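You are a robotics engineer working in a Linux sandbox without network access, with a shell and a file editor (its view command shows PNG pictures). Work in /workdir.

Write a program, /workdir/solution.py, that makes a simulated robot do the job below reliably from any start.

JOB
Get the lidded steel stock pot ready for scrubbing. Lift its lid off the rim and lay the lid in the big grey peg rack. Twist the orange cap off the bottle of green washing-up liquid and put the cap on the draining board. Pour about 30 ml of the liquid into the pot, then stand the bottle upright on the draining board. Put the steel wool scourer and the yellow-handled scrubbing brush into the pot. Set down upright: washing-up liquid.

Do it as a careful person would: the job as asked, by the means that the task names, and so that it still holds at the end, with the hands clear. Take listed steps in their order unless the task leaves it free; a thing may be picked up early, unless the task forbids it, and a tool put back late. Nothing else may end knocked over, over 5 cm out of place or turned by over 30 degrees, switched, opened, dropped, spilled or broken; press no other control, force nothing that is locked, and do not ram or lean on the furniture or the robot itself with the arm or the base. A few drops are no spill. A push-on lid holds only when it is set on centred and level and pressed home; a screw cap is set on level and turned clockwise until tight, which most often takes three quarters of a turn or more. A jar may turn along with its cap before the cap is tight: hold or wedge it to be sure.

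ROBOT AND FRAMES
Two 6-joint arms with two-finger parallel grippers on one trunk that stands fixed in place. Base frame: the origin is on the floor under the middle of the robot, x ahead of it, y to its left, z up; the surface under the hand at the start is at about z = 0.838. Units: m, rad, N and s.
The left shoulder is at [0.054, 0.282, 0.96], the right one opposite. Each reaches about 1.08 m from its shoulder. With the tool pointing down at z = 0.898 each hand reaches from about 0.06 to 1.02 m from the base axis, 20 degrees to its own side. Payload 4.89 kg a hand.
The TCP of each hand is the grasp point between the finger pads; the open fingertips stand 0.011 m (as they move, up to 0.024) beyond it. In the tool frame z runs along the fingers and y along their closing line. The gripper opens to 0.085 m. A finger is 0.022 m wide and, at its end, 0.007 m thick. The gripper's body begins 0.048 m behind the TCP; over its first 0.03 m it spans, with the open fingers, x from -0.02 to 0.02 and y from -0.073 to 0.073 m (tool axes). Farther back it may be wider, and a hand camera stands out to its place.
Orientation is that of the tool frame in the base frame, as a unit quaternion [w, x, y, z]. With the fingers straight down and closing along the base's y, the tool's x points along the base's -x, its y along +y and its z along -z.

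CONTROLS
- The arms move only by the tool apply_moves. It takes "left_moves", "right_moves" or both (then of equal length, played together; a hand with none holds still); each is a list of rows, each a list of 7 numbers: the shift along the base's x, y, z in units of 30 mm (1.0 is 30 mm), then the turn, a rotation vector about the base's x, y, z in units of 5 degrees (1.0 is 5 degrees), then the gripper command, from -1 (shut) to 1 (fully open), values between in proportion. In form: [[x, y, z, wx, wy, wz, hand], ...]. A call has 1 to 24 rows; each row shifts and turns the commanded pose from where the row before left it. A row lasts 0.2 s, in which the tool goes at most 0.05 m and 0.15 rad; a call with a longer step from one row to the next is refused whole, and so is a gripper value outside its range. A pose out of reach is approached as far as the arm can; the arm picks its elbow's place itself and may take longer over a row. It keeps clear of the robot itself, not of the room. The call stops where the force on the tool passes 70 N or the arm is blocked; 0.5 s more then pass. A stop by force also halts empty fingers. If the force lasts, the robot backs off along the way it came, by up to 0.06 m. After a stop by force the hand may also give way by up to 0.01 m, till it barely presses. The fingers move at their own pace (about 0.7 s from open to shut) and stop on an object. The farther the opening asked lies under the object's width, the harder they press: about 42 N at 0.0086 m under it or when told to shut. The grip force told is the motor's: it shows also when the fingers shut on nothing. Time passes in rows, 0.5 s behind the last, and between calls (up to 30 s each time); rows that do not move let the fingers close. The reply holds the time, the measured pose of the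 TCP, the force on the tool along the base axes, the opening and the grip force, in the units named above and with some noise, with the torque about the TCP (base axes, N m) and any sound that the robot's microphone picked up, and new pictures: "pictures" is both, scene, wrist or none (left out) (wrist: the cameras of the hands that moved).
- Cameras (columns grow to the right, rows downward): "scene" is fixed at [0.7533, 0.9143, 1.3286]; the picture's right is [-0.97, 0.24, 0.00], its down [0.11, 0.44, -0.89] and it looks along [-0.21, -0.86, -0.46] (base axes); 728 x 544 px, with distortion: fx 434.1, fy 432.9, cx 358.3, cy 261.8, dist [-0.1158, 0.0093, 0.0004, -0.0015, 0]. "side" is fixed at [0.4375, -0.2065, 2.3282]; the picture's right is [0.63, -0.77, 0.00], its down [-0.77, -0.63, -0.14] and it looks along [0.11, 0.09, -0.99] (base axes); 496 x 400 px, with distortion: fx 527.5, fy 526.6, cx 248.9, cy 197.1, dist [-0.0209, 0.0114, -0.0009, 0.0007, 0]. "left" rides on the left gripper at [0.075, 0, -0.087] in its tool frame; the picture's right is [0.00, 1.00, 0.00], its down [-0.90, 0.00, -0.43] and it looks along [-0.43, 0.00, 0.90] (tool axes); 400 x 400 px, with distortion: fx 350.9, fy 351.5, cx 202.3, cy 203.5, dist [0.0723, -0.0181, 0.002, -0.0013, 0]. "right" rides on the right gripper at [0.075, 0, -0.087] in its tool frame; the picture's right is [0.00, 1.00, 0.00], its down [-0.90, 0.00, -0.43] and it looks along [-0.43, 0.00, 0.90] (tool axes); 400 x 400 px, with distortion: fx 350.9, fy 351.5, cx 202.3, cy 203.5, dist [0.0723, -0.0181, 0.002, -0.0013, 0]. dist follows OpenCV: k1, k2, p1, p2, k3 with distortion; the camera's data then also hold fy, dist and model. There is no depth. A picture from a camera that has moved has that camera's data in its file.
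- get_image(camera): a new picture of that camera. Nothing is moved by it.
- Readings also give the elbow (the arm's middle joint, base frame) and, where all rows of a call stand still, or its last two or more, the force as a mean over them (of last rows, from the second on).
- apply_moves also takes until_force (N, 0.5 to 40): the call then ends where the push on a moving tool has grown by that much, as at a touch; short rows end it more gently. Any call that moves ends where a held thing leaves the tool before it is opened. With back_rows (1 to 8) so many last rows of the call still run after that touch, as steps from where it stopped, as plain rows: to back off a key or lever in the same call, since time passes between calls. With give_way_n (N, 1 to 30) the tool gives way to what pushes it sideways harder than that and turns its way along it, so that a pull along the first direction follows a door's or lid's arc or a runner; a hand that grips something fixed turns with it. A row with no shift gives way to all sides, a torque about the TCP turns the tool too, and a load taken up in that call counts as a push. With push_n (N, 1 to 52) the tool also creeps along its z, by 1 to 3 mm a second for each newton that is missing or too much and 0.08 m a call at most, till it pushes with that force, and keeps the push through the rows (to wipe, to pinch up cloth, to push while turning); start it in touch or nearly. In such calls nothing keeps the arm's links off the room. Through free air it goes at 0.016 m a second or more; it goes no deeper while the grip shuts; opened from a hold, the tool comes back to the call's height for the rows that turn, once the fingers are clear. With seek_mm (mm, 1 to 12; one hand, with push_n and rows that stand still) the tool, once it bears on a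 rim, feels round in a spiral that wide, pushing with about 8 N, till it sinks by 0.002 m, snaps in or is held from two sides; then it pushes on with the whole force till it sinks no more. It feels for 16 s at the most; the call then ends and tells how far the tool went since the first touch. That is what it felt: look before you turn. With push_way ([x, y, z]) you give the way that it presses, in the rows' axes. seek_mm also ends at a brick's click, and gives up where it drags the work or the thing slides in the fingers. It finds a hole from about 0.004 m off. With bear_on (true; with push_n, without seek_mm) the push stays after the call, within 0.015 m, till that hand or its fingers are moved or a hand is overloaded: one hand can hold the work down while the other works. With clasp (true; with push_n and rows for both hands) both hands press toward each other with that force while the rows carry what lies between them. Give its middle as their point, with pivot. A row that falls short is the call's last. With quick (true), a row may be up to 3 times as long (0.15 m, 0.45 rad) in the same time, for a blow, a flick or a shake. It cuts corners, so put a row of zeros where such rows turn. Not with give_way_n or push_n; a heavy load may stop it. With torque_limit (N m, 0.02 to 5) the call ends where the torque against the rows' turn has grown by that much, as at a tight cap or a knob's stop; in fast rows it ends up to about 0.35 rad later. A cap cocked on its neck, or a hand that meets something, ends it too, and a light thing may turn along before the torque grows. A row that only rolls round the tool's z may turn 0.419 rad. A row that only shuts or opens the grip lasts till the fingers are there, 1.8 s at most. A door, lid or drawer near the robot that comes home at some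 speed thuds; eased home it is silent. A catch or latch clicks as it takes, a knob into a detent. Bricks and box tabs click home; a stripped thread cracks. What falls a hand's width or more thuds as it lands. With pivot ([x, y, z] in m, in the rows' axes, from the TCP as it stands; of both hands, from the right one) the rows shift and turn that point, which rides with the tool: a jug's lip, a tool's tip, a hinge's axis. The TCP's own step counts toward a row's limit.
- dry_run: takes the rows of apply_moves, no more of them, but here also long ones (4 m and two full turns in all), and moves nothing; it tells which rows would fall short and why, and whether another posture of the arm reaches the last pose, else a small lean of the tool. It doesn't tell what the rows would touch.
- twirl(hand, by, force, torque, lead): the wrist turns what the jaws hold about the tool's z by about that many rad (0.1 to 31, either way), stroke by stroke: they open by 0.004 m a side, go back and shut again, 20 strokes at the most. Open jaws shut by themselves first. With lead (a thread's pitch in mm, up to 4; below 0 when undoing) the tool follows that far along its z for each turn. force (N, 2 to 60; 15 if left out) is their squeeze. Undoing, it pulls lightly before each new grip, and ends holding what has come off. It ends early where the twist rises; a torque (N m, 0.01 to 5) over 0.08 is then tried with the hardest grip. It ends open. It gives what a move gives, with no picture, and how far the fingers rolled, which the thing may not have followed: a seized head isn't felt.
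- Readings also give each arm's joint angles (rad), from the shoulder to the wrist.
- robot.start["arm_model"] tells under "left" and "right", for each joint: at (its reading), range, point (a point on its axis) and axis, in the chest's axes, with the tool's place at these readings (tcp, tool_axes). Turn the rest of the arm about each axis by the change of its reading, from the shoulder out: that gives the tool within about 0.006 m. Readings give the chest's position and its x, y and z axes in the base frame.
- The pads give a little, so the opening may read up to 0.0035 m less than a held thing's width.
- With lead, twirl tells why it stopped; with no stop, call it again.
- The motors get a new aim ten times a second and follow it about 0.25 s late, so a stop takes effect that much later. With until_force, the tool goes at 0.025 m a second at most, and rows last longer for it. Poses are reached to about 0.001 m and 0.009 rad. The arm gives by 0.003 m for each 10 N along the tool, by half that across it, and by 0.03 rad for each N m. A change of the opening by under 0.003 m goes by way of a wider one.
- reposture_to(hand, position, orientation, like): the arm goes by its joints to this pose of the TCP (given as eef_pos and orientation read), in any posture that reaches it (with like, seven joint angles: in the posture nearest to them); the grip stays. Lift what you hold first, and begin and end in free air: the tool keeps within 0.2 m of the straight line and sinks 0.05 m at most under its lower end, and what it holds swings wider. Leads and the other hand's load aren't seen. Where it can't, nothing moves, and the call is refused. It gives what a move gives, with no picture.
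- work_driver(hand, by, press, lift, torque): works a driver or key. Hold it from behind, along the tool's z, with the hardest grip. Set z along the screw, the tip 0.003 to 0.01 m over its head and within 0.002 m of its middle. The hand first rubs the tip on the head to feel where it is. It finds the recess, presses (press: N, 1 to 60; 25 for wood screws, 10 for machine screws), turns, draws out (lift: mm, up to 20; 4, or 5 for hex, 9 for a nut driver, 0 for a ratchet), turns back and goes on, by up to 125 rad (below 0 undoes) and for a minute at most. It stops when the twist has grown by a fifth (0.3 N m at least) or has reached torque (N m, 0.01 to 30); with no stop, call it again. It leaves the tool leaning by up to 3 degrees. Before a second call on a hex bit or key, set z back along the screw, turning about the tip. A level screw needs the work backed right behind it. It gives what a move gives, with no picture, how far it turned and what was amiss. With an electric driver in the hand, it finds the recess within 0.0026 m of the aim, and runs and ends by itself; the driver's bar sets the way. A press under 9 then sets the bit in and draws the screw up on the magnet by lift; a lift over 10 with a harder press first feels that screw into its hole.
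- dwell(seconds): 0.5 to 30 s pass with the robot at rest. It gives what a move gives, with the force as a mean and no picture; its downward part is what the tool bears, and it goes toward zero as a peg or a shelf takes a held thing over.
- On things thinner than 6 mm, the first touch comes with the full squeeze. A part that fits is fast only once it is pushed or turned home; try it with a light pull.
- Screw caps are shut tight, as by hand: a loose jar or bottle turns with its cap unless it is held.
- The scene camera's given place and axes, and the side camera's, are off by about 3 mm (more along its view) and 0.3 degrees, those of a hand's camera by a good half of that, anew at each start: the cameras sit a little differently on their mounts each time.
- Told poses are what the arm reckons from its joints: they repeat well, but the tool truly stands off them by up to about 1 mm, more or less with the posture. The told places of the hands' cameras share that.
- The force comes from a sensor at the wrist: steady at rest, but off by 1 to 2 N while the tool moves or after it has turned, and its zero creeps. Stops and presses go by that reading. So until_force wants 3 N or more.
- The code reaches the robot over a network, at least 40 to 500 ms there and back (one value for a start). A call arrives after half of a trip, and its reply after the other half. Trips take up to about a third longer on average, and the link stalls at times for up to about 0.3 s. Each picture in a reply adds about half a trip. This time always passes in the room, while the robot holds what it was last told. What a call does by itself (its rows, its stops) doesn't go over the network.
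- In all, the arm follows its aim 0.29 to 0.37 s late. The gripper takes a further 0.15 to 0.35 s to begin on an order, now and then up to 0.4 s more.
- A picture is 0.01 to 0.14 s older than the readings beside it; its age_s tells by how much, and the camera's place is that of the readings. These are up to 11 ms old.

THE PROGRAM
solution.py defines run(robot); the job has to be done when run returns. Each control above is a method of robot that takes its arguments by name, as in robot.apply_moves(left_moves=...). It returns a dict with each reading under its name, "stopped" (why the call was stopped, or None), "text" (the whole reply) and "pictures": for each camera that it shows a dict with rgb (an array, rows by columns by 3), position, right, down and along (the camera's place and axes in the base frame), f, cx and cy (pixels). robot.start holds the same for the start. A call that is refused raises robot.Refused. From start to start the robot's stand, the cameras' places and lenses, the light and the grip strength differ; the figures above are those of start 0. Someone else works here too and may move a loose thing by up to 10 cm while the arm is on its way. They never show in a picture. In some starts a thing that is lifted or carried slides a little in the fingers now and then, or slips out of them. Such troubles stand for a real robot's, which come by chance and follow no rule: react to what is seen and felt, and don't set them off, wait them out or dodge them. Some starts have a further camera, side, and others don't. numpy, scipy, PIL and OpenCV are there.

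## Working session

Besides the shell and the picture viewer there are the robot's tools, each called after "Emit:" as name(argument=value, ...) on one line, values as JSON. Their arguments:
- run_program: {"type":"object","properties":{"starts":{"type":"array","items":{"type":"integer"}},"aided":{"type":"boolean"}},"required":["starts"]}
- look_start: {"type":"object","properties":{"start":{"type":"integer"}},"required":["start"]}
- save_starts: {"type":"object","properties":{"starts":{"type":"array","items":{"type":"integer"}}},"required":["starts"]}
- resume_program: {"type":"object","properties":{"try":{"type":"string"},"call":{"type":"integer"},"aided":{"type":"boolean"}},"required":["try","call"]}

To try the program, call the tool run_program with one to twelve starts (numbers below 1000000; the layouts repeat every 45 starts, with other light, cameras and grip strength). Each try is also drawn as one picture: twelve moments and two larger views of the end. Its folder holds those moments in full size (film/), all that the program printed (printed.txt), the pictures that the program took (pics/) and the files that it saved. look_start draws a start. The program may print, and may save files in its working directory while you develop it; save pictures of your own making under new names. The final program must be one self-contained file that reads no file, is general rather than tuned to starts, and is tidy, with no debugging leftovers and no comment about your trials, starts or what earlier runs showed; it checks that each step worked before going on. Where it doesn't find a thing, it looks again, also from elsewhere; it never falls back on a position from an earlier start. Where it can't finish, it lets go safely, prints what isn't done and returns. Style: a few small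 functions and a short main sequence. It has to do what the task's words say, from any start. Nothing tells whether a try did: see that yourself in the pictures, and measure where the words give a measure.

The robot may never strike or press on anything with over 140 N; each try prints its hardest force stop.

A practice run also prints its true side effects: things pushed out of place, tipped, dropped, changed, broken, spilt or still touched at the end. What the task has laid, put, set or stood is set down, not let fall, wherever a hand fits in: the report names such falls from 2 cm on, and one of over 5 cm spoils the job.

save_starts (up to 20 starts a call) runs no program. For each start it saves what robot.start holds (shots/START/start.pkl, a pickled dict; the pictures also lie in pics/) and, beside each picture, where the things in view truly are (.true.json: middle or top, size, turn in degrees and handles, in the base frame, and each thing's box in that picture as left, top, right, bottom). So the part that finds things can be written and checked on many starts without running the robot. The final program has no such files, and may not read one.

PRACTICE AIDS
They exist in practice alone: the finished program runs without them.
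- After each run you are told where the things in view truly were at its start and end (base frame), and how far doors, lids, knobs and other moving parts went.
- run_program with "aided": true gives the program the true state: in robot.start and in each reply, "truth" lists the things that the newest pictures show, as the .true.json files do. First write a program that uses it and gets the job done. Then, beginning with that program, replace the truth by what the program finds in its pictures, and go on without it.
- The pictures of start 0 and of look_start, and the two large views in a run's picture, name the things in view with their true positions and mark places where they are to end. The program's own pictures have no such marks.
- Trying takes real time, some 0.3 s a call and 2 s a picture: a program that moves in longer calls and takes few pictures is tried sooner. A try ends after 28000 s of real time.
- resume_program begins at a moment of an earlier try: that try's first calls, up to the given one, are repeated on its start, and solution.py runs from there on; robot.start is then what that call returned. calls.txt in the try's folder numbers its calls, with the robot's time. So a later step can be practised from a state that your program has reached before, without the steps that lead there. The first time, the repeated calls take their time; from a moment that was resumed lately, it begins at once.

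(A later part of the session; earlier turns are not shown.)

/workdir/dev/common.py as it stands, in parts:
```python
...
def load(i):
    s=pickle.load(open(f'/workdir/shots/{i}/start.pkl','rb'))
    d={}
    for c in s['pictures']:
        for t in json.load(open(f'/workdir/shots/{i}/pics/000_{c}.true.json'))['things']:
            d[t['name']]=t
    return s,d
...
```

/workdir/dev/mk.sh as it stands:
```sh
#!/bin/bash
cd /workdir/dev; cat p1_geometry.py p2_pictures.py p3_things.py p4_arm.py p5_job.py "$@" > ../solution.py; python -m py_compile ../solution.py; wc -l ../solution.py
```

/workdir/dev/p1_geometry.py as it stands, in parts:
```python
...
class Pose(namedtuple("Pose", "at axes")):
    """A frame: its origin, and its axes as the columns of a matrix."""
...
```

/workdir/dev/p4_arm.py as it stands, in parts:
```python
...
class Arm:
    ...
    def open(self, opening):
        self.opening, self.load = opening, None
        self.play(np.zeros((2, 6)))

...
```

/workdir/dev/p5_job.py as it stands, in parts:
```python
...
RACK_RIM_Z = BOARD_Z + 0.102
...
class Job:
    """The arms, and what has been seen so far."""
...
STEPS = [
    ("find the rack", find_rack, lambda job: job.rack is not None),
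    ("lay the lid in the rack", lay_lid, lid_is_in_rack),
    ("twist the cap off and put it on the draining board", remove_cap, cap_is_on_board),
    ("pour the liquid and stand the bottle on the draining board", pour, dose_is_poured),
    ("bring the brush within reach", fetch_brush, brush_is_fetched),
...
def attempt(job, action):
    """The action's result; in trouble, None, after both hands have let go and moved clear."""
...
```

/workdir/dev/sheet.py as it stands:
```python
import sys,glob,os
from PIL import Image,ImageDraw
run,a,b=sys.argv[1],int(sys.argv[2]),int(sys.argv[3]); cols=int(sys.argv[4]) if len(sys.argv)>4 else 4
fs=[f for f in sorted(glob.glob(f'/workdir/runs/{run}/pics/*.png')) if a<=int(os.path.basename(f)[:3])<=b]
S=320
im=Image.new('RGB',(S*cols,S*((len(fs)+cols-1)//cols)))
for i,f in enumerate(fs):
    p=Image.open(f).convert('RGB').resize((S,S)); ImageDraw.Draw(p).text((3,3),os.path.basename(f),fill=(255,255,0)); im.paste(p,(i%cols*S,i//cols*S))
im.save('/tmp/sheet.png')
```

```bash
cd /workdir; python - <<'E'
import json,glob
seen={}
for f in glob.glob('shots/0/pics/*.true.json'):
    d=json.load(open(f))
    for t in (d if isinstance(d,list) else d.get('things',d)):
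        if isinstance(t,dict): seen[t['name']]={k:v for k,v in t.items() if k not in('box','name')}
for k,v in seen.items(): print(k,str(v)[:170])
E
grep -l "take_fallen\|FIND fallen brush ok" runs/*/log.txt; for r in $(grep -l "FIND fallen brush ok" runs/*/log.txt | grep -v 021_); do echo $r; grep -A7 "FIND fallen brush ok" $r | grep "FIND\|TRUE scrub\|TRUE grey\|TROUBLE\|gap 0.0[2-5]" | cut -c1-130 | head -8; done
```

```text
stock pot lid {'centre': [0.596, 0.313, 0.768], 'size': [0.245, 0.245, 0.06], 'yaw': -90.0, 'tilt': 3, 'foot_top_z': [0.728, 0.808], 'handles': [[0.594, 0.312, 0.792]]}
grey peg rack {'top': [0.634, -0.316, 0.852], 'size': [0.45, 0.45], 'yaw': -90.0}
washing-up liquid {'centre': [0.63, 0.01, 0.96], 'size': [0.086, 0.057, 0.241], 'yaw': -90.0, 'tilt': 0, 'foot_top_z': [0.84, 1.081]}
stock pot {'centre': [0.604, 0.317, 0.65], 'size': [0.308, 0.243, 0.191], 'yaw': 0.0, 'tilt': 3, 'foot_top_z': [0.543, 0.757], 'handles': [[0.751, 0.315, 0.723], [0.451, 0.315, 0.7
draining board {'top': [0.64, -0.25, 0.84], 'size': [0.6, 0.44], 'yaw': -90.0}
steel wool scourer {'centre': [0.8, 0.01, 0.854], 'size': [0.112, 0.066, 0.029], 'yaw': 0.0, 'tilt': 0, 'foot_top_z': [0.84, 0.869]}
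scrubbing brush {'centre': [0.76, -0.417, 0.967], 'size': [0.163, 0.063, 0.084], 'yaw': -90.0, 'tilt': 0, 'foot_top_z': [0.925, 1.009], 'handles': [[0.76, -0.407, 1.0]]}
lid {'centre': [0.63, 0.01, 1.071], 'size': [0.033, 0.033, 0.026], 'yaw': -90.0, 'tilt': 0, 'foot_top_z': [1.058, 1.084]}
runs/013_start13/log.txt
runs/013_start3/log.txt
runs/013_start8/log.txt
runs/021_start3/log.txt
runs/021_start5/log.txt
runs/021_start6/log.txt
runs/013_start13/log.txt
[83 121.7] FIND fallen brush ok 0.55 [ 0.6921 -0.3042  0.925 ] yaw 0.2 tilt 0.0 cpu 0.2
[86 135.4] TROUBLE the right hand fell short: out of reach
[128 195.4] FIND fallen brush ok 0.55 [ 0.6934 -0.3041  0.925 ] yaw 0.4 tilt 0.0 cpu 0.2
[131 208.5] TROUBLE the right hand fell short: out of reach
runs/013_start3/log.txt
[111 218.3] FIND fallen brush ok 0.62 [ 0.728  -0.2697  0.925 ] yaw -81.3 tilt 0.0 cpu 0.4
[117 241.8] TROUBLE the brush is not in the fingers
[156 318.2] FIND fallen brush ok 0.62 [ 0.729  -0.2687  0.925 ] yaw -82.9 tilt 0.0 cpu 0.4
[162 342.2] TROUBLE the brush is not in the fingers
[201 419.8] FIND fallen brush ok 0.64 [ 0.7278 -0.2688  0.925 ] yaw -81.7 tilt 0.0 cpu 0.3
[207 444.9] TROUBLE the brush is not in the fingers
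runs/013_start8/log.txt
[65 92.0] FIND fallen brush ok 0.82 [ 0.5463 -0.2905  0.925 ] yaw -52.0 tilt 0.0 cpu 0.4
[70 109.3]   TRUE scrubbing brush [0.556, -0.298, 0.957] -53.0 79
[70 109.3] mv r [0.5242, -0.3057, 0.9691] F [-4.7, -1.5, 11.0] gap 0.0456  
[70 109.3] TROUBLE the brush is not in the fingers
[109 171.3] FIND fallen brush ok 0.85 [ 0.5516 -0.2969  0.925 ] yaw -51.6 tilt 0.0 cpu 0.2
[114 188.1]   TRUE scrubbing brush [0.56, -0.304, 0.955] -51.0 82
[114 188.1] mv r [0.5302, -0.3135, 0.9696] F [-3.3, -3.3, 11.1] gap 0.0462  
[114 188.1] TROUBLE the brush is not in the fingers
```

```bash
cd /workdir; dev/mk.sh; cp solution.py dev/solution_v2.py
```

```text
808 ../solution.py
```

Emit:
run_program(starts=[300,301,302,303,304,305,306,307,308,309,310,311])

```text
start 300: the program ran to its end; ended at 368 s after 177 calls; force stops 0; side effects: none; picture: runs/022_start300/film.png
truly, at the start (base frame, m): stock pot lid middle [0.596, 0.363, 0.768], turned -90.0 degrees; grey peg rack top [0.634, -0.266, 0.852], turned -90.0 degrees; washing-up liquid middle [0.63, 0.06, 0.96], turned -90.0 degrees; stock pot middle [0.604, 0.367, 0.65], turned 0.0 degrees; draining board top [0.64, -0.2, 0.84], turned -90.0 degrees; steel wool scourer middle [0.8, 0.06, 0.854], turned 0.0 degrees; scrubbing brush middle [0.76, -0.367, 0.967], turned -90.0 degrees; lid middle [0.63, 0.06, 1.071], turned -90.0 degrees; grey peg rack middle [0.634, -0.266, 0.891], turned -90.0 degrees
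truly, at the end (base frame, m): stock pot lid middle [0.602, -0.166, 0.955], turned -89.0 degrees; washing-up liquid middle [0.626, 0.049, 0.96], turned -88.0 degrees; stock pot middle [0.604, 0.367, 0.65], turned 0.0 degrees; draining board top [0.64, -0.2, 0.84], turned -90.0 degrees; steel wool scourer middle [0.568, 0.343, 0.573], turned -23.0 degrees; stock pot top [0.609, 0.369, 0.559], turned 0.0 degrees; scrubbing brush middle [0.645, 0.368, 0.603], turned -67.0 degrees; lid middle [0.491, 0.052, 0.853], turned 91.0 degrees; swing spout middle [0.927, 0.458, 1.15], turned to 0.0 degrees (shut 0.0, open 125.0); spout tap lever middle [0.978, 0.559, 1.037], turned to 0.0 degrees (shut 0.0, open 100.0); cold tap lever middle [0.967, 0.567, 0.91], turned to 100.0 degrees (shut 0.0, open 100.0); soap button middle [0.966, 0.456, 1.203], slid to -0.0 (shut 0.0, open 0.012); worn yellow sponge middle [0.982, 0.176, 0.862]
truly, parts that move: swing spout turns from 0 (shut) to 125 (open) degrees: 0 at the start, 0 to 0 on the way, 0 at the end; soap button slides from 0 (shut) to 12 (open) mm: -0 at the start, -0 to -0 on the way, -0 at the end; spout tap lever turns from 0 (shut) to 100 (open) degrees: 0 at the start, 0 to 0 on the way, 0 at the end; cold tap lever turns from 0 (shut) to 100 (open) degrees: 100 at the start, 100 to 100 on the way, 100 at the end; sink lamp switch turns from -5 (shut) to 5 (open) degrees: 5 at the start, 5 to 5 on the way, 5 at the end; soap dispenser lid turns from 0 (shut) to 80 (open) degrees: -0 at the start, -0 to -0 on the way, -0 at the end
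The bottle's level shows 31 ml poured.
The pot is ready for scrubbing.

start 301: the program ran to its end; ended at 345 s after 177 calls; force stops 0; side effects: none; picture: runs/022_start301/film.png
truly, at the start (base frame, m): stock pot lid middle [0.596, 0.363, 0.768], turned -90.0 degrees; grey peg rack top [0.634, -0.266, 0.852], turned -90.0 degrees; washing-up liquid middle [0.63, 0.06, 0.96], turned -90.0 degrees; stock pot middle [0.604, 0.367, 0.65], turned 0.0 degrees; draining board top [0.64, -0.2, 0.84], turned -90.0 degrees; steel wool scourer middle [0.8, 0.06, 0.854], turned 0.0 degrees; scrubbing brush middle [0.76, -0.367, 0.967], turned -90.0 degrees; lid middle [0.63, 0.06, 1.071], turned -90.0 degrees
truly, at the end (base frame, m): stock pot lid middle [0.602, -0.154, 0.955], turned -90.0 degrees; grey peg rack top [0.634, -0.266, 0.852], turned -90.0 degrees; washing-up liquid middle [0.626, 0.053, 0.96], turned -91.0 degrees; stock pot middle [0.604, 0.367, 0.65], turned 0.0 degrees; draining board top [0.64, -0.2, 0.84], turned -90.0 degrees; steel wool scourer middle [0.552, 0.313, 0.571], turned -45.0 degrees; stock pot top [0.609, 0.369, 0.559], turned 0.0 degrees; scrubbing brush middle [0.646, 0.367, 0.603], turned -66.0 degrees; lid middle [0.487, 0.056, 0.853], turned 81.0 degrees; swing spout middle [0.927, 0.458, 1.15], turned to 0.0 degrees (shut 0.0, open 125.0); spout tap lever middle [0.978, 0.559, 1.037], turned to 0.0 degrees (shut 0.0, open 100.0); cold tap lever middle [0.967, 0.567, 0.91], turned to 100.0 degrees (shut 0.0, open 100.0); soap button middle [0.966, 0.456, 1.203], slid to -0.0 (shut 0.0, open 0.012); worn yellow sponge middle [0.982, 0.176, 0.862]
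truly, parts that move: swing spout turns from 0 (shut) to 125 (open) degrees: 0 at the start, 0 to 0 on the way, 0 at the end; soap button slides from 0 (shut) to 12 (open) mm: -0 at the start, -0 to -0 on the way, -0 at the end; spout tap lever turns from 0 (shut) to 100 (open) degrees: 0 at the start, 0 to 0 on the way, 0 at the end; cold tap lever turns from 0 (shut) to 100 (open) degrees: 100 at the start, 100 to 100 on the way, 100 at the end; sink lamp switch turns from -5 (shut) to 5 (open) degrees: 5 at the start, 5 to 5 on the way, 5 at the end; soap dispenser lid turns from 0 (shut) to 80 (open) degrees: -0 at the start, -0 to -0 on the way, -0 at the end
The bottle's level shows 32 ml poured.
The pot is ready for scrubbing.

start 302: the program ran to its end; ended at 352 s after 177 calls; force stops 0; side effects: none; picture: runs/022_start302/film.png
truly, at the start (base frame, m): stock pot lid middle [0.596, 0.363, 0.768], turned -90.0 degrees; grey peg rack top [0.634, -0.266, 0.852], turned -90.0 degrees; washing-up liquid middle [0.63, 0.06, 0.96], turned -90.0 degrees; stock pot middle [0.604, 0.367, 0.65], turned 0.0 degrees; draining board top [0.64, -0.2, 0.84], turned -90.0 degrees; steel wool scourer middle [0.8, 0.06, 0.854], turned 0.0 degrees; scrubbing brush middle [0.76, -0.367, 0.967], turned -90.0 degrees; lid middle [0.63, 0.06, 1.071], turned -90.0 degrees
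truly, at the end (base frame, m): stock pot lid middle [0.611, -0.166, 0.955], turned -90.0 degrees; grey peg rack top [0.634, -0.266, 0.852], turned -90.0 degrees; washing-up liquid middle [0.632, 0.052, 0.96], turned -90.0 degrees; stock pot middle [0.604, 0.367, 0.65], turned 0.0 degrees; draining board top [0.64, -0.2, 0.84], turned -90.0 degrees; steel wool scourer middle [0.557, 0.323, 0.572], turned -47.0 degrees; stock pot top [0.609, 0.369, 0.559], turned 0.0 degrees; scrubbing brush middle [0.644, 0.367, 0.603], turned -64.0 degrees; lid middle [0.5, 0.054, 0.853], turned 91.0 degrees; swing spout middle [0.927, 0.458, 1.15], turned to 0.0 degrees (shut 0.0, open 125.0); spout tap lever middle [0.978, 0.559, 1.037], turned to 0.0 degrees (shut 0.0, open 100.0); cold tap lever middle [0.967, 0.567, 0.91], turned to 100.0 degrees (shut 0.0, open 100.0); soap button middle [0.966, 0.456, 1.203], slid to -0.0 (shut 0.0, open 0.012)
truly, parts that move: swing spout turns from 0 (shut) to 125 (open) degrees: 0 at the start, 0 to 0 on the way, 0 at the end; soap button slides from 0 (shut) to 12 (open) mm: -0 at the start, -0 to -0 on the way, -0 at the end; spout tap lever turns from 0 (shut) to 100 (open) degrees: 0 at the start, 0 to 0 on the way, 0 at the end; cold tap lever turns from 0 (shut) to 100 (open) degrees: 100 at the start, 100 to 100 on the way, 100 at the end; sink lamp switch turns from -5 (shut) to 5 (open) degrees: 5 at the start, 5 to 5 on the way, 5 at the end
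The bottle's level shows 34 ml poured.
The pot is ready for scrubbing.

start 303: the program ran to its end; ended at 631 s after 318 calls; force stops 0; side effects: scrub brush was dropped, not set down; scrubbing brush was let fall 37 cm into its place; picture: runs/022_start303/film.png
truly, at the start (base frame, m): stock pot lid middle [0.596, 0.363, 0.768], turned -90.0 degrees; grey peg rack top [0.634, -0.266, 0.852], turned -90.0 degrees; washing-up liquid middle [0.63, 0.06, 0.96], turned -90.0 degrees; stock pot middle [0.604, 0.367, 0.65], turned 0.0 degrees; draining board top [0.64, -0.2, 0.84], turned -90.0 degrees; steel wool scourer middle [0.8, 0.06, 0.854], turned 0.0 degrees; scrubbing brush middle [0.76, -0.367, 0.967], turned -90.0 degrees; lid middle [0.63, 0.06, 1.071], turned -90.0 degrees
truly, at the end (base frame, m): stock pot lid middle [0.606, -0.162, 0.955], turned -90.0 degrees; grey peg rack top [0.634, -0.266, 0.852], turned -90.0 degrees; washing-up liquid middle [0.626, 0.058, 0.96], turned -92.0 degrees; stock pot middle [0.604, 0.367, 0.65], turned 0.0 degrees; draining board top [0.64, -0.2, 0.84], turned -90.0 degrees; steel wool scourer middle [0.613, 0.317, 0.573], turned -6.0 degrees; stock pot top [0.608, 0.369, 0.559], turned 0.0 degrees; scrubbing brush middle [0.509, 0.231, 0.628], turned 66.0 degrees; lid middle [0.483, 0.054, 0.853], turned 88.0 degrees; swing spout middle [0.927, 0.458, 1.15], turned to 0.0 degrees (shut 0.0, open 125.0); spout tap lever middle [0.978, 0.559, 1.037], turned to 0.0 degrees (shut 0.0, open 100.0); cold tap lever middle [0.967, 0.567, 0.91], turned to 100.0 degrees (shut 0.0, open 100.0); soap button middle [0.966, 0.456, 1.203], slid to -0.0 (shut 0.0, open 0.012); worn yellow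 sponge middle [0.982, 0.176, 0.862]
truly, parts that move: swing spout turns from 0 (shut) to 125 (open) degrees: 0 at the start, 0 to 0 on the way, 0 at the end; soap button slides from 0 (shut) to 12 (open) mm: -0 at the start, -0 to -0 on the way, -0 at the end; spout tap lever turns from 0 (shut) to 100 (open) degrees: 0 at the start, 0 to 0 on the way, 0 at the end; cold tap lever turns from 0 (shut) to 100 (open) degrees: 100 at the start, 100 to 100 on the way, 100 at the end; sink lamp switch turns from -5 (shut) to 5 (open) degrees: 5 at the start, 5 to 5 on the way, 5 at the end
The bottle's level shows 33 ml poured.
Trouble: the brush is not in the fingers
Trouble: the brush is not where it was
Trouble: the brush is not where it was
Trouble: the brush is not where it was
Trouble: the brush is not where it was
Trouble: the brush is not where it was
Not done: put the brush into the pot

start 304: the program ran to its end; ended at 438 s after 204 calls; force stops 0; side effects: none; picture: runs/022_start304/film.png
truly, at the start (base frame, m): stock pot lid middle [0.596, 0.363, 0.768], turned -90.0 degrees; grey peg rack top [0.634, -0.266, 0.852], turned -90.0 degrees; washing-up liquid middle [0.63, 0.06, 0.96], turned -90.0 degrees; stock pot middle [0.604, 0.367, 0.65], turned 0.0 degrees; draining board top [0.64, -0.2, 0.84], turned -90.0 degrees; steel wool scourer middle [0.8, 0.06, 0.854], turned 0.0 degrees; scrubbing brush middle [0.76, -0.367, 0.967], turned -90.0 degrees; lid middle [0.63, 0.06, 1.071], turned -90.0 degrees
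truly, at the end (base frame, m): stock pot lid middle [0.605, -0.165, 0.955], turned -90.0 degrees; washing-up liquid middle [0.626, 0.056, 0.96], turned -95.0 degrees; stock pot middle [0.604, 0.367, 0.65], turned 0.0 degrees; draining board top [0.64, -0.2, 0.84], turned -90.0 degrees; steel wool scourer middle [0.549, 0.344, 0.57], turned -68.0 degrees; stock pot top [0.609, 0.369, 0.559], turned 0.0 degrees; scrubbing brush middle [0.642, 0.36, 0.603], turned -72.0 degrees; lid middle [0.484, 0.052, 0.853], turned 78.0 degrees; swing spout middle [0.927, 0.458, 1.15], turned to 0.0 degrees (shut 0.0, open 125.0); spout tap lever middle [0.978, 0.559, 1.037], turned to 0.0 degrees (shut 0.0, open 100.0); soap button middle [0.966, 0.456, 1.203], slid to -0.0 (shut 0.0, open 0.012); cold tap lever middle [0.967, 0.567, 0.91], turned to 100.0 degrees (shut 0.0, open 100.0)
truly, parts that move: swing spout turns from 0 (shut) to 125 (open) degrees: 0 at the start, 0 to 0 on the way, 0 at the end; soap button slides from 0 (shut) to 12 (open) mm: -0 at the start, -0 to -0 on the way, -0 at the end; spout tap lever turns from 0 (shut) to 100 (open) degrees: 0 at the start, 0 to 0 on the way, 0 at the end; cold tap lever turns from 0 (shut) to 100 (open) degrees: 100 at the start, 100 to 100 on the way, 100 at the end; sink lamp switch turns from -5 (shut) to 5 (open) degrees: 5 at the start, 5 to 5 on the way, 5 at the end; soap dispenser lid turns from 0 (shut) to 80 (open) degrees: -0 at the start, -0 to -0 on the way, -0 at the end
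The bottle's level shows 32 ml poured.
Trouble: the left hand fell short: stopped in row 4 (left hand): the force on the tool changed by as much as was asked; the commanded pose now lies on the row's line, as far along as the tool got
The pot is ready for scrubbing.

start 305: the program ran to its end; ended at 392 s after 208 calls; force stops 0; side effects: none; picture: runs/022_start305/film.png
truly, at the start (base frame, m): stock pot lid middle [0.596, 0.363, 0.768], turned -90.0 degrees; grey peg rack top [0.634, -0.266, 0.852], turned -90.0 degrees; washing-up liquid middle [0.63, 0.06, 0.96], turned -90.0 degrees; stock pot middle [0.604, 0.367, 0.65], turned 0.0 degrees; draining board top [0.64, -0.2, 0.84], turned -90.0 degrees; steel wool scourer middle [0.8, 0.06, 0.854], turned 0.0 degrees; scrubbing brush middle [0.76, -0.367, 0.967], turned -90.0 degrees; lid middle [0.63, 0.06, 1.071], turned -90.0 degrees; grey peg rack middle [0.634, -0.266, 0.891], turned -90.0 degrees
truly, at the end (base frame, m): stock pot lid middle [0.605, -0.168, 0.955], turned -90.0 degrees; grey peg rack top [0.634, -0.266, 0.852], turned -90.0 degrees; washing-up liquid middle [0.625, 0.051, 0.96], turned -95.0 degrees; stock pot middle [0.604, 0.367, 0.65], turned 0.0 degrees; draining board top [0.64, -0.2, 0.84], turned -90.0 degrees; steel wool scourer middle [0.569, 0.317, 0.571], turned -41.0 degrees; stock pot top [0.609, 0.369, 0.559], turned 0.0 degrees; scrubbing brush middle [0.642, 0.363, 0.603], turned -69.0 degrees; lid middle [0.483, 0.051, 0.853], turned 76.0 degrees; swing spout middle [0.927, 0.458, 1.15], turned to 0.0 degrees (shut 0.0, open 125.0); spout tap lever middle [0.978, 0.559, 1.037], turned to 0.0 degrees (shut 0.0, open 100.0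); soap button middle [0.966, 0.456, 1.203], slid to -0.0 (shut 0.0, open 0.012); cold tap lever middle [0.967, 0.567, 0.91], turned to 100.0 degrees (shut 0.0, open 100.0)
truly, parts that move: swing spout turns from 0 (shut) to 125 (open) degrees: 0 at the start, 0 to 0 on the way, 0 at the end; soap button slides from 0 (shut) to 12 (open) mm: -0 at the start, -0 to -0 on the way, -0 at the end; spout tap lever turns from 0 (shut) to 100 (open) degrees: 0 at the start, 0 to 0 on the way, 0 at the end; cold tap lever turns from 0 (shut) to 100 (open) degrees: 100 at the start, 100 to 100 on the way, 100 at the end; sink lamp switch turns from -5 (shut) to 5 (open) degrees: 5 at the start, 5 to 5 on the way, 5 at the end
Trouble: the bottle has slid in the fingers
The bottle's level shows -0 ml poured.
The bottle's level shows 34 ml poured.
The pot is ready for scrubbing.

start 306: the program ran to its end; ended at 424 s after 177 calls; force stops 0; side effects: none; picture: runs/022_start306/film.png
truly, at the start (base frame, m): stock pot lid middle [0.596, 0.363, 0.768], turned -90.0 degrees; grey peg rack top [0.634, -0.266, 0.852], turned -90.0 degrees; washing-up liquid middle [0.63, 0.06, 0.96], turned -90.0 degrees; stock pot middle [0.604, 0.367, 0.65], turned 0.0 degrees; draining board top [0.64, -0.2, 0.84], turned -90.0 degrees; steel wool scourer middle [0.8, 0.06, 0.854], turned 0.0 degrees; scrubbing brush middle [0.76, -0.367, 0.967], turned -90.0 degrees; lid middle [0.63, 0.06, 1.071], turned -90.0 degrees
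truly, at the end (base frame, m): stock pot lid middle [0.611, -0.162, 0.955], turned -90.0 degrees; grey peg rack top [0.634, -0.266, 0.852], turned -90.0 degrees; washing-up liquid middle [0.635, 0.054, 0.96], turned -90.0 degrees; stock pot middle [0.604, 0.367, 0.65], turned 0.0 degrees; draining board top [0.64, -0.2, 0.84], turned -90.0 degrees; steel wool scourer middle [0.557, 0.315, 0.57], turned -56.0 degrees; stock pot top [0.609, 0.369, 0.559], turned 0.0 degrees; scrubbing brush middle [0.644, 0.364, 0.603], turned -72.0 degrees; lid middle [0.495, 0.054, 0.853], turned 91.0 degrees; swing spout middle [0.927, 0.458, 1.15], turned to 0.0 degrees (shut 0.0, open 125.0); soap button middle [0.966, 0.456, 1.203], slid to -0.0 (shut 0.0, open 0.012); cold tap lever middle [0.967, 0.567, 0.91], turned to 100.0 degrees (shut 0.0, open 100.0)
truly, parts that move: swing spout turns from 0 (shut) to 125 (open) degrees: 0 at the start, 0 to 0 on the way, 0 at the end; soap button slides from 0 (shut) to 12 (open) mm: -0 at the start, -0 to -0 on the way, -0 at the end; cold tap lever turns from 0 (shut) to 100 (open) degrees: 100 at the start, 100 to 100 on the way, 100 at the end; sink lamp switch turns from -5 (shut) to 5 (open) degrees: 5 at the start, 5 to 5 on the way, 5 at the end; soap dispenser lid turns from 0 (shut) to 80 (open) degrees: -0 at the start, -0 to -0 on the way, -0 at the end
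The bottle's level shows 29 ml poured.
The pot is ready for scrubbing.

start 307: the program ran to its end; ended at 355 s after 183 calls; force stops 0; side effects: none; picture: runs/022_start307/film.png
truly, at the start (base frame, m): stock pot lid middle [0.596, 0.363, 0.768], turned -90.0 degrees; grey peg rack top [0.634, -0.266, 0.852], turned -90.0 degrees; washing-up liquid middle [0.63, 0.06, 0.96], turned -90.0 degrees; stock pot middle [0.604, 0.367, 0.65], turned 0.0 degrees; draining board top [0.64, -0.2, 0.84], turned -90.0 degrees; steel wool scourer middle [0.8, 0.06, 0.854], turned 0.0 degrees; scrubbing brush middle [0.76, -0.367, 0.967], turned -90.0 degrees; lid middle [0.63, 0.06, 1.071], turned -90.0 degrees
truly, at the end (base frame, m): stock pot lid middle [0.61, -0.16, 0.955], turned -90.0 degrees; grey peg rack top [0.634, -0.266, 0.852], turned -90.0 degrees; washing-up liquid middle [0.631, 0.055, 0.96], turned -95.0 degrees; stock pot middle [0.604, 0.367, 0.65], turned 0.0 degrees; draining board top [0.64, -0.2, 0.84], turned -90.0 degrees; steel wool scourer middle [0.552, 0.361, 0.572], turned -89.0 degrees; stock pot top [0.609, 0.369, 0.559], turned 0.0 degrees; scrubbing brush middle [0.641, 0.37, 0.603], turned -60.0 degrees; lid middle [0.491, 0.056, 0.853], turned 90.0 degrees; swing spout middle [0.927, 0.458, 1.15], turned to 0.0 degrees (shut 0.0, open 125.0); soap button middle [0.966, 0.456, 1.203], slid to -0.0 (shut 0.0, open 0.012); spout tap lever middle [0.978, 0.559, 1.037], turned to 0.0 degrees (shut 0.0, open 100.0); cold tap lever middle [0.967, 0.567, 0.91], turned to 100.0 degrees (shut 0.0, open 100.0)
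truly, parts that move: swing spout turns from 0 (shut) to 125 (open) degrees: 0 at the start, 0 to 0 on the way, 0 at the end; soap button slides from 0 (shut) to 12 (open) mm: -0 at the start, -0 to -0 on the way, -0 at the end; spout tap lever turns from 0 (shut) to 100 (open) degrees: 0 at the start, 0 to 0 on the way, 0 at the end; cold tap lever turns from 0 (shut) to 100 (open) degrees: 100 at the start, 100 to 100 on the way, 100 at the end; sink lamp switch turns from -5 (shut) to 5 (open) degrees: 5 at the start, 5 to 5 on the way, 5 at the end
The bottle's level shows 29 ml poured.
The pot is ready for scrubbing.

start 308: the program ran to its end; ended at 358 s after 177 calls; force stops 0; side effects: none; picture: runs/022_start308/film.png
truly, at the start (base frame, m): stock pot lid middle [0.596, 0.363, 0.768], turned -90.0 degrees; grey peg rack top [0.634, -0.266, 0.852], turned -90.0 degrees; washing-up liquid middle [0.63, 0.06, 0.96], turned -90.0 degrees; stock pot middle [0.604, 0.367, 0.65], turned 0.0 degrees; draining board top [0.64, -0.2, 0.84], turned -90.0 degrees; steel wool scourer middle [0.8, 0.06, 0.854], turned 0.0 degrees; scrubbing brush middle [0.76, -0.367, 0.967], turned -90.0 degrees; lid middle [0.63, 0.06, 1.071], turned -90.0 degrees; grey peg rack middle [0.634, -0.266, 0.891], turned -90.0 degrees
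truly, at the end (base frame, m): stock pot lid middle [0.609, -0.155, 0.955], turned -90.0 degrees; grey peg rack top [0.634, -0.266, 0.852], turned -90.0 degrees; washing-up liquid middle [0.627, 0.061, 0.96], turned -85.0 degrees; stock pot middle [0.604, 0.367, 0.65], turned 0.0 degrees; draining board top [0.64, -0.2, 0.84], turned -90.0 degrees; steel wool scourer middle [0.533, 0.381, 0.57], turned -85.0 degrees; stock pot top [0.609, 0.369, 0.559], turned 0.0 degrees; scrubbing brush middle [0.638, 0.367, 0.603], turned -65.0 degrees; lid middle [0.488, 0.051, 0.853], turned 90.0 degrees; swing spout middle [0.927, 0.458, 1.15], turned to 0.0 degrees (shut 0.0, open 125.0); spout tap lever middle [0.978, 0.559, 1.037], turned to 0.0 degrees (shut 0.0, open 100.0); soap button middle [0.966, 0.456, 1.203], slid to -0.0 (shut 0.0, open 0.012); cold tap lever middle [0.967, 0.567, 0.91], turned to 100.0 degrees (shut 0.0, open 100.0)
truly, parts that move: swing spout turns from 0 (shut) to 125 (open) degrees: 0 at the start, 0 to 0 on the way, 0 at the end; soap button slides from 0 (shut) to 12 (open) mm: -0 at the start, -0 to -0 on the way, -0 at the end; spout tap lever turns from 0 (shut) to 100 (open) degrees: 0 at the start, 0 to 0 on the way, 0 at the end; cold tap lever turns from 0 (shut) to 100 (open) degrees: 100 at the start, 100 to 100 on the way, 100 at the end; sink lamp switch turns from -5 (shut) to 5 (open) degrees: 5 at the start, 5 to 5 on the way, 5 at the end
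The bottle's level shows 33 ml poured.
The pot is ready for scrubbing.

start 309: the program ran to its end; ended at 375 s after 184 calls; force stops 0; side effects: steel wool scourer was let fall 3 cm into its place; picture: runs/022_start309/film.png
truly, at the start (base frame, m): stock pot lid middle [0.596, 0.363, 0.768], turned -90.0 degrees; grey peg rack top [0.634, -0.266, 0.852], turned -90.0 degrees; washing-up liquid middle [0.63, 0.06, 0.96], turned -90.0 degrees; stock pot middle [0.604, 0.367, 0.65], turned 0.0 degrees; draining board top [0.64, -0.2, 0.84], turned -90.0 degrees; steel wool scourer middle [0.8, 0.06, 0.854], turned 0.0 degrees; scrubbing brush middle [0.76, -0.367, 0.967], turned -90.0 degrees; lid middle [0.63, 0.06, 1.071], turned -90.0 degrees
truly, at the end (base frame, m): stock pot lid middle [0.606, -0.155, 0.955], turned -90.0 degrees; grey peg rack top [0.634, -0.266, 0.852], turned -90.0 degrees; washing-up liquid middle [0.625, 0.063, 0.96], turned -93.0 degrees; stock pot middle [0.604, 0.367, 0.65], turned 0.0 degrees; draining board top [0.64, -0.2, 0.84], turned -90.0 degrees; steel wool scourer middle [0.576, 0.374, 0.575], turned -89.0 degrees; stock pot top [0.609, 0.369, 0.559], turned 0.0 degrees; scrubbing brush middle [0.644, 0.365, 0.603], turned -69.0 degrees; lid middle [0.488, 0.06, 0.853], turned 88.0 degrees; swing spout middle [0.927, 0.458, 1.15], turned to 0.0 degrees (shut 0.0, open 125.0); cold tap lever middle [0.967, 0.567, 0.91], turned to 100.0 degrees (shut 0.0, open 100.0); spout tap lever middle [0.978, 0.559, 1.037], turned to 0.0 degrees (shut 0.0, open 100.0); soap button middle [0.966, 0.456, 1.203], slid to -0.0 (shut 0.0, open 0.012); worn yellow sponge middle [0.982, 0.176, 0.862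]
truly, parts that move: swing spout turns from 0 (shut) to 125 (open) degrees: 0 at the start, 0 to 0 on the way, 0 at the end; soap button slides from 0 (shut) to 12 (open) mm: -0 at the start, -0 to -0 on the way, -0 at the end; spout tap lever turns from 0 (shut) to 100 (open) degrees: 0 at the start, 0 to 0 on the way, 0 at the end; cold tap lever turns from 0 (shut) to 100 (open) degrees: 100 at the start, 100 to 100 on the way, 100 at the end; sink lamp switch turns from -5 (shut) to 5 (open) degrees: 5 at the start, 5 to 5 on the way, 5 at the end
The bottle's level shows 32 ml poured.
The pot is ready for scrubbing.

start 310: the program ran to its end; ended at 425 s after 185 calls; force stops 0; side effects: none; picture: runs/022_start310/film.png
truly, at the start (base frame, m): stock pot lid middle [0.596, 0.363, 0.768], turned -90.0 degrees; grey peg rack top [0.634, -0.266, 0.852], turned -90.0 degrees; washing-up liquid middle [0.63, 0.06, 0.96], turned -90.0 degrees; stock pot middle [0.604, 0.367, 0.65], turned 0.0 degrees; draining board top [0.64, -0.2, 0.84], turned -90.0 degrees; steel wool scourer middle [0.8, 0.06, 0.854], turned 0.0 degrees; scrubbing brush middle [0.76, -0.367, 0.967], turned -90.0 degrees; lid middle [0.63, 0.06, 1.071], turned -90.0 degrees
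truly, at the end (base frame, m): stock pot lid middle [0.607, -0.163, 0.955], turned -90.0 degrees; grey peg rack top [0.634, -0.266, 0.852], turned -90.0 degrees; washing-up liquid middle [0.634, 0.051, 0.96], turned -95.0 degrees; stock pot middle [0.604, 0.367, 0.65], turned 0.0 degrees; draining board top [0.64, -0.2, 0.84], turned -90.0 degrees; steel wool scourer middle [0.557, 0.345, 0.572], turned -24.0 degrees; stock pot top [0.609, 0.369, 0.559], turned 0.0 degrees; scrubbing brush middle [0.644, 0.363, 0.603], turned -74.0 degrees; lid middle [0.494, 0.059, 0.853], turned 82.0 degrees; swing spout middle [0.927, 0.458, 1.15], turned to 0.0 degrees (shut 0.0, open 125.0); spout tap lever middle [0.978, 0.559, 1.037], turned to 0.0 degrees (shut 0.0, open 100.0); soap button middle [0.966, 0.456, 1.203], slid to -0.0 (shut 0.0, open 0.012); cold tap lever middle [0.967, 0.567, 0.91], turned to 100.0 degrees (shut 0.0, open 100.0); worn yellow sponge middle [0.982, 0.176, 0.862]
truly, parts that move: swing spout turns from 0 (shut) to 125 (open) degrees: 0 at the start, 0 to 0 on the way, 0 at the end; soap button slides from 0 (shut) to 12 (open) mm: -0 at the start, -0 to -0 on the way, -0 at the end; spout tap lever turns from 0 (shut) to 100 (open) degrees: 0 at the start, 0 to 0 on the way, 0 at the end; cold tap lever turns from 0 (shut) to 100 (open) degrees: 100 at the start, 100 to 100 on the way, 100 at the end; sink lamp switch turns from -5 (shut) to 5 (open) degrees: 5 at the start, 5 to 5 on the way, 5 at the end; soap dispenser lid turns from 0 (shut) to 80 (open) degrees: -0 at the start, -0 to -0 on the way, -0 at the end
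The bottle's level shows 30 ml poured.
The pot is ready for scrubbing.

start 311: the program ran to its end; ended at 363 s after 183 calls; force stops 0; side effects: none; picture: runs/022_start311/film.png
truly, at the start (base frame, m): stock pot lid middle [0.596, 0.363, 0.768], turned -90.0 degrees; grey peg rack top [0.634, -0.266, 0.852], turned -90.0 degrees; washing-up liquid middle [0.63, 0.06, 0.96], turned -90.0 degrees; stock pot middle [0.604, 0.367, 0.65], turned 0.0 degrees; draining board top [0.64, -0.2, 0.84], turned -90.0 degrees; steel wool scourer middle [0.8, 0.06, 0.854], turned 0.0 degrees; scrubbing brush middle [0.76, -0.367, 0.967], turned -90.0 degrees; lid middle [0.63, 0.06, 1.071], turned -90.0 degrees; grey peg rack middle [0.634, -0.266, 0.891], turned -90.0 degrees
truly, at the end (base frame, m): stock pot lid middle [0.609, -0.157, 0.955], turned -90.0 degrees; grey peg rack top [0.634, -0.266, 0.852], turned -90.0 degrees; washing-up liquid middle [0.627, 0.068, 0.96], turned -90.0 degrees; stock pot middle [0.604, 0.367, 0.65], turned 0.0 degrees; draining board top [0.64, -0.2, 0.84], turned -90.0 degrees; steel wool scourer middle [0.554, 0.329, 0.57], turned -19.0 degrees; stock pot top [0.609, 0.369, 0.559], turned 0.0 degrees; scrubbing brush middle [0.638, 0.374, 0.603], turned -55.0 degrees; lid middle [0.492, 0.061, 0.853], turned 90.0 degrees; swing spout middle [0.927, 0.458, 1.15], turned to 0.0 degrees (shut 0.0, open 125.0); spout tap lever middle [0.978, 0.559, 1.037], turned to 0.0 degrees (shut 0.0, open 100.0); cold tap lever middle [0.967, 0.567, 0.91], turned to 100.0 degrees (shut 0.0, open 100.0); soap button middle [0.966, 0.456, 1.203], slid to -0.0 (shut 0.0, open 0.012)
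truly, parts that move: swing spout turns from 0 (shut) to 125 (open) degrees: 0 at the start, 0 to 0 on the way, 0 at the end; soap button slides from 0 (shut) to 12 (open) mm: -0 at the start, -0 to -0 on the way, -0 at the end; spout tap lever turns from 0 (shut) to 100 (open) degrees: 0 at the start, 0 to 0 on the way, 0 at the end; cold tap lever turns from 0 (shut) to 100 (open) degrees: 100 at the start, 100 to 100 on the way, 100 at the end; sink lamp switch turns from -5 (shut) to 5 (open) degrees: 5 at the start, 5 to 5 on the way, 5 at the end; soap dispenser lid turns from 0 (shut) to 80 (open) degrees: -0 at the start, -0 to -0 on the way, -0 at the end
The bottle's level shows 28 ml poured.
The pot is ready for scrubbing.
```

```bash
cd /workdir; ls runs/022_start303; sed -n 150,185p runs/022_start303/calls.txt | cut -c1-250
```

```text
calls.txt
film
film.png
pics
printed.txt
solution.py
150 337.8 s apply_moves
151 339.6 s apply_moves
152 339.9 s get_image
153 342.3 s apply_moves
154 342.7 s get_image
155 347.3 s apply_moves
156 349.1 s apply_moves
157 352.5 s apply_moves
158 354.1 s apply_moves
159 354.4 s get_image
160 356.0 s apply_moves
161 356.4 s get_image
162 358.1 s apply_moves
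163 358.4 s get_image
164 362.6 s apply_moves
165 364.8 s apply_moves
166 367.6 s apply_moves
167 367.9 s get_image
168 370.9 s apply_moves
169 372.7 s dwell
170 373.9 s apply_moves
171 375.7 s dwell
172 377.7 s apply_moves
173 383.2 s apply_moves
174 384.4 s apply_moves
175 387.4 s apply_moves
176 389.1 s apply_moves
177 390.9 s apply_moves
178 391.2 s get_image
179 392.6 s apply_moves
180 392.9 s get_image
181 397.0 s apply_moves
182 398.8 s apply_moves
183 402.1 s apply_moves
184 403.7 s apply_moves
185 404.1 s get_image
```

View /workdir/runs/022_start303/film.png

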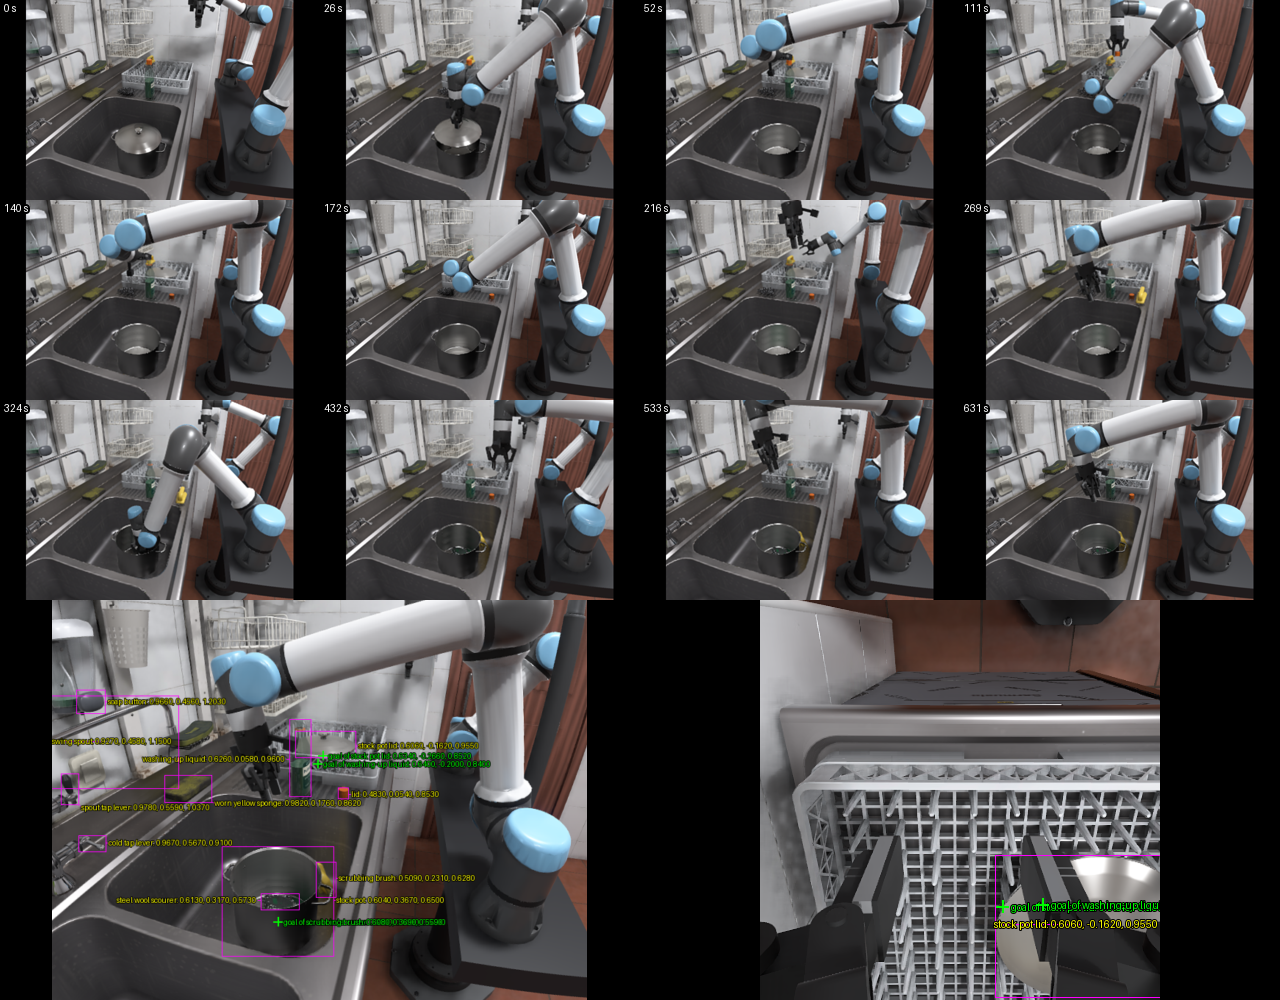

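```bash
cd /workdir; ls runs/022_start303/pics/*.png | xargs -n1 basename | tr '\n' ' ' | cut -c1-900; cat dev/replay.py | head -30; cat dev/slides.py
```

```text
000_left.png 000_right.png 000_scene.png 000_side.png 003_right.png 007_left.png 009_left.png 012_left.png 033_left.png 037_left.png 039_left.png 040_left.png 049_right.png 051_right.png 072_right.png 080_left.png 085_left.png 087_left.png 089_left.png 095_scene.png 109_left.png 111_left.png 112_left.png 118_right.png 121_right.png 123_right.png 132_right.png 144_right.png 151_left.png 154_left.png 159_left.png 161_left.png 163_left.png 171_scene.png 184_left.png 187_left.png 192_left.png 194_left.png 196_left.png 201_scene.png 213_left.png 215_left.png 220_left.png 225_left.png 227_left.png 229_left.png 231_left.png 233_left.png 243_left.png 245_left.png 250_left.png 255_left.png 257_left.png 259_left.png 261_left.png 263_left.png 273_left.png 275_left.png 280_left.png 285_left.png 287_left.png 289_left.png 291_left.png 293_left.png 303_left.png 305_left.png 310_left.png 314_left.png 31
"""pairs each FIND log line with its picture, and refits offline"""
from off import *
import re,sys
def finds(run):
    d=f'/workdir/runs/{run}';pics=[p for p in sorted(glob.glob(d+'/pics/*.png')) if '/000_' not in p]
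    L=open(d+'/log.txt').read().split('\n');moves={int(m[1]) for l in L if (m:=re.match(r'\[(\d+) [\d.]+\] (mv|dwell|twirl)',l))}
    last=max(int(m[1]) for l in L if (m:=re.match(r'\[(\d+) ',l)))
    idx=dict(zip([n for n in range(1,last+1) if n not in moves],pics));gap={'l':.085,'r':.085};W={}
    for l in L:
        if m:=re.match(r'\[\d+ [\d.]+\] \w+ (\w) .* gap ([\d.-]+)',l): gap[m[1]]=float(m[2])
        if m:=re.match(r'\[(\d+) ([\d.]+)\]\s+TRUE (.*) \[(.*)\] (\S+) (\S+)',l): W[m[3]]=(np.array(eval(m[4])),float(m[5]),float(m[6]))
        if m:=re.match(r'\[(\d+) [\d.]+\] FIND (.*) (ok|MISS) (\S+) \[(.*)\] yaw (\S+) tilt (\S+)',l):
            f=idx[int(m[1])];cam=f.split('_')[-1][0]
            yield dict(n=int(m[1]),name=m[2],ok=m[3]=='ok',m=float(m[4]),pose=Pose(np.array(m[5].split(),float),turn('z',float(m[6]))),tilt=float(m[7]),file=f,cam=cam,gap=gap.get(cam,0),W=dict(W),run=run)
def allfinds(g): return [f for d in sorted(glob.glob(f'/workdir/runs/{g}')) if os.path.exists(d+'/log.txt') for f in finds(os.path.basename(d))]
import re,sys,glob,numpy as np
for f in sorted(glob.glob(f'/workdir/runs/{sys.argv[1]}*/log.txt')):
    W={};held={};out=[]
    for l in open(f):
        m=re.match(r'\[(\d+) ([\d.]+)\]\s+TRUE (.*) \[(.*)\] (\S+) (\S+)',l)
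        if m: W[m[3]]=(np.array(eval(m[4])),float(m[5]),float(m[6]));continue
        m=re.match(r'\[(\d+) ([\d.]+)\] mv (\w) \[(.*?)\].* gap ([\d.-]+)',l)
        if not m: continue
        h,p,g,t=m[3],np.array(eval(m[4])),float(m[5]),float(m[2])
        if h in held:
            n,d0,a0,g0,t0,z0=held[h];d=np.linalg.norm(W[n][0]-p);a=W[n][2]
            if g>g0+.008: del held[h];continue
            if abs(d-d0)>.004 or (abs(a-a0)>3.5 and (n!='washing-up liquid' or max(a,a0)<40)) or abs(g-g0)>.002:
                out.append(f'{n[-6:]}/{h}#{m[1]} +{t-t0:.0f}s dz{p[2]-z0:.2f} d{(d-d0)*1e3:+.0f} a{a0:.0f}>{a:.0f} g{(g-g0)*1e3:+.0f}')
            held[h]=(n,d,a,g,t0,z0)
            if g<.005: del held[h]
        else:
            for n,w in(('stock pot lid',.0408),('washing-up liquid',.054),('lid',.0324),('scrubbing brush',.023),('steel wool scourer',.064)):
                if n in W and np.linalg.norm(W[n][0]-p)<.05 and abs(g-w)<.0035: held[h]=(n,np.linalg.norm(W[n][0]-p),W[n][2],g,t,p[2])
    print(f.split('/')[-2],' | '.join(out))
```

```bash
cd /workdir; cat > dev/res.py <<'E'
_J=Job.__init__
def _jinit(s,robot):
    _J(s,robot);s.rack=Pose([.632,-.316+_DY,RACK_RIM_Z])
Job.__init__=_jinit
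E
cat > dev/r1.py <<'E'
_DY=.05
STEPS[:]=STEPS[-1:]
def achieve(job,step,done):
    attempt(job,step);return True
E
dev/mk.sh wrap.py res.py r1.py; sed -n 140,156p runs/022_start303/calls.txt; python dev/sheet.py 022_start303 184 215 4
```

```text
866 ../solution.py
140 307.5 s get_image
141 310.8 s apply_moves
142 312.8 s apply_moves
143 318.5 s apply_moves
144 324.5 s apply_moves
145 327.0 s apply_moves
146 328.8 s apply_moves
147 330.3 s apply_moves
148 332.5 s apply_moves
149 335.0 s apply_moves
150 337.8 s apply_moves
151 339.6 s apply_moves
152 339.9 s get_image
153 342.3 s apply_moves
154 342.7 s get_image
155 347.3 s apply_moves
156 349.1 s apply_moves
```

View /tmp/sheet.png

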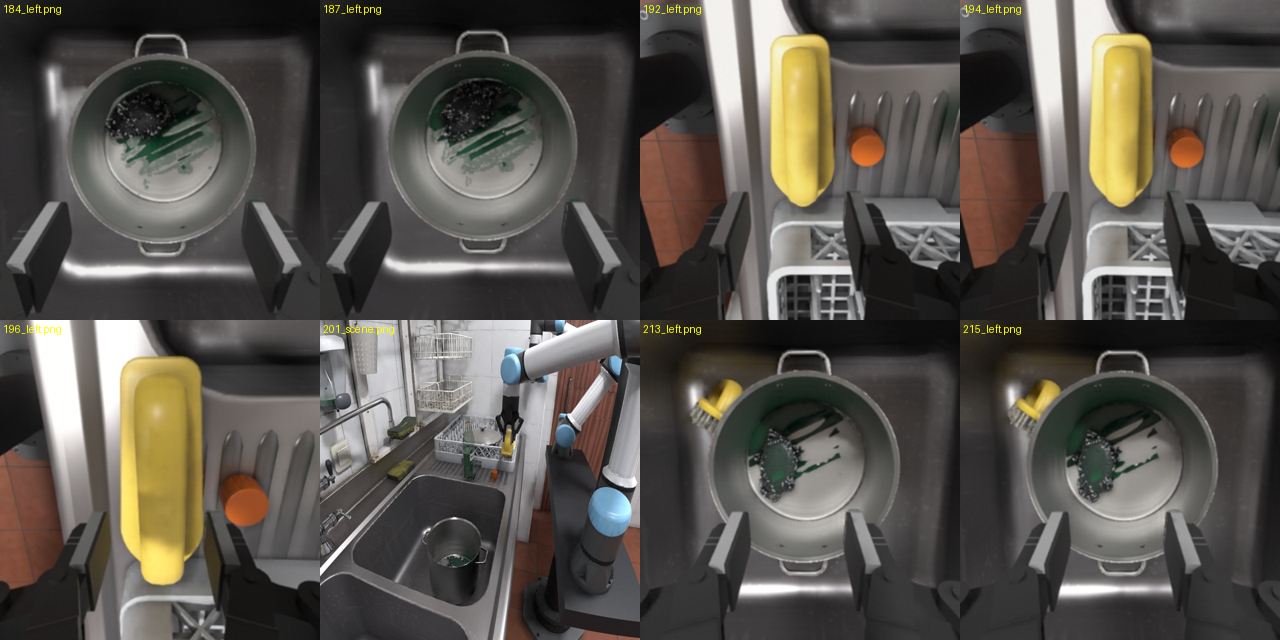

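Emit:
resume_program(try="022_start303", call=152, aided=true)

```text
start 303: the program ran to its end; ended at 387 s after 23 calls; force stops 0; side effects: none; picture: runs/023_start303/film.png
truly, at the start (base frame, m): stock pot lid middle [0.596, 0.363, 0.768], turned -90.0 degrees; grey peg rack top [0.634, -0.266, 0.852], turned -90.0 degrees; washing-up liquid middle [0.63, 0.06, 0.96], turned -90.0 degrees; stock pot middle [0.604, 0.367, 0.65], turned 0.0 degrees; draining board top [0.64, -0.2, 0.84], turned -90.0 degrees; steel wool scourer middle [0.8, 0.06, 0.854], turned 0.0 degrees; scrubbing brush middle [0.76, -0.367, 0.967], turned -90.0 degrees; lid middle [0.63, 0.06, 1.071], turned -90.0 degrees
truly, at the end (base frame, m): stock pot lid middle [0.606, -0.162, 0.955], turned -90.0 degrees; grey peg rack top [0.634, -0.266, 0.852], turned -90.0 degrees; washing-up liquid middle [0.626, 0.058, 0.96], turned -92.0 degrees; stock pot middle [0.604, 0.367, 0.65], turned 0.0 degrees; draining board top [0.64, -0.2, 0.84], turned -90.0 degrees; steel wool scourer middle [0.573, 0.371, 0.572], turned 153.0 degrees; scrubbing brush middle [0.519, 0.224, 0.574], turned 145.0 degrees; swing spout middle [0.927, 0.458, 1.15], turned to 0.0 degrees (shut 0.0, open 125.0)
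truly, parts that move: swing spout turns from 0 (shut) to 125 (open) degrees: 0 at the start, 0 to 0 on the way, 0 at the end; soap button slides from 0 (shut) to 12 (open) mm: -0 at the start, -0 to -0 on the way, -0 at the end; spout tap lever turns from 0 (shut) to 100 (open) degrees: 0 at the start, 0 to 0 on the way, 0 at the end; cold tap lever turns from 0 (shut) to 100 (open) degrees: 100 at the start, 100 to 100 on the way, 100 at the end; sink lamp switch turns from -5 (shut) to 5 (open) degrees: 5 at the start, 5 to 5 on the way, 5 at the end; soap dispenser lid turns from 0 (shut) to 80 (open) degrees: -0 at the start, -0 to -0 on the way, -0 at the end
Trouble: the brush is not in the fingers
The pot is ready for scrubbing.
```

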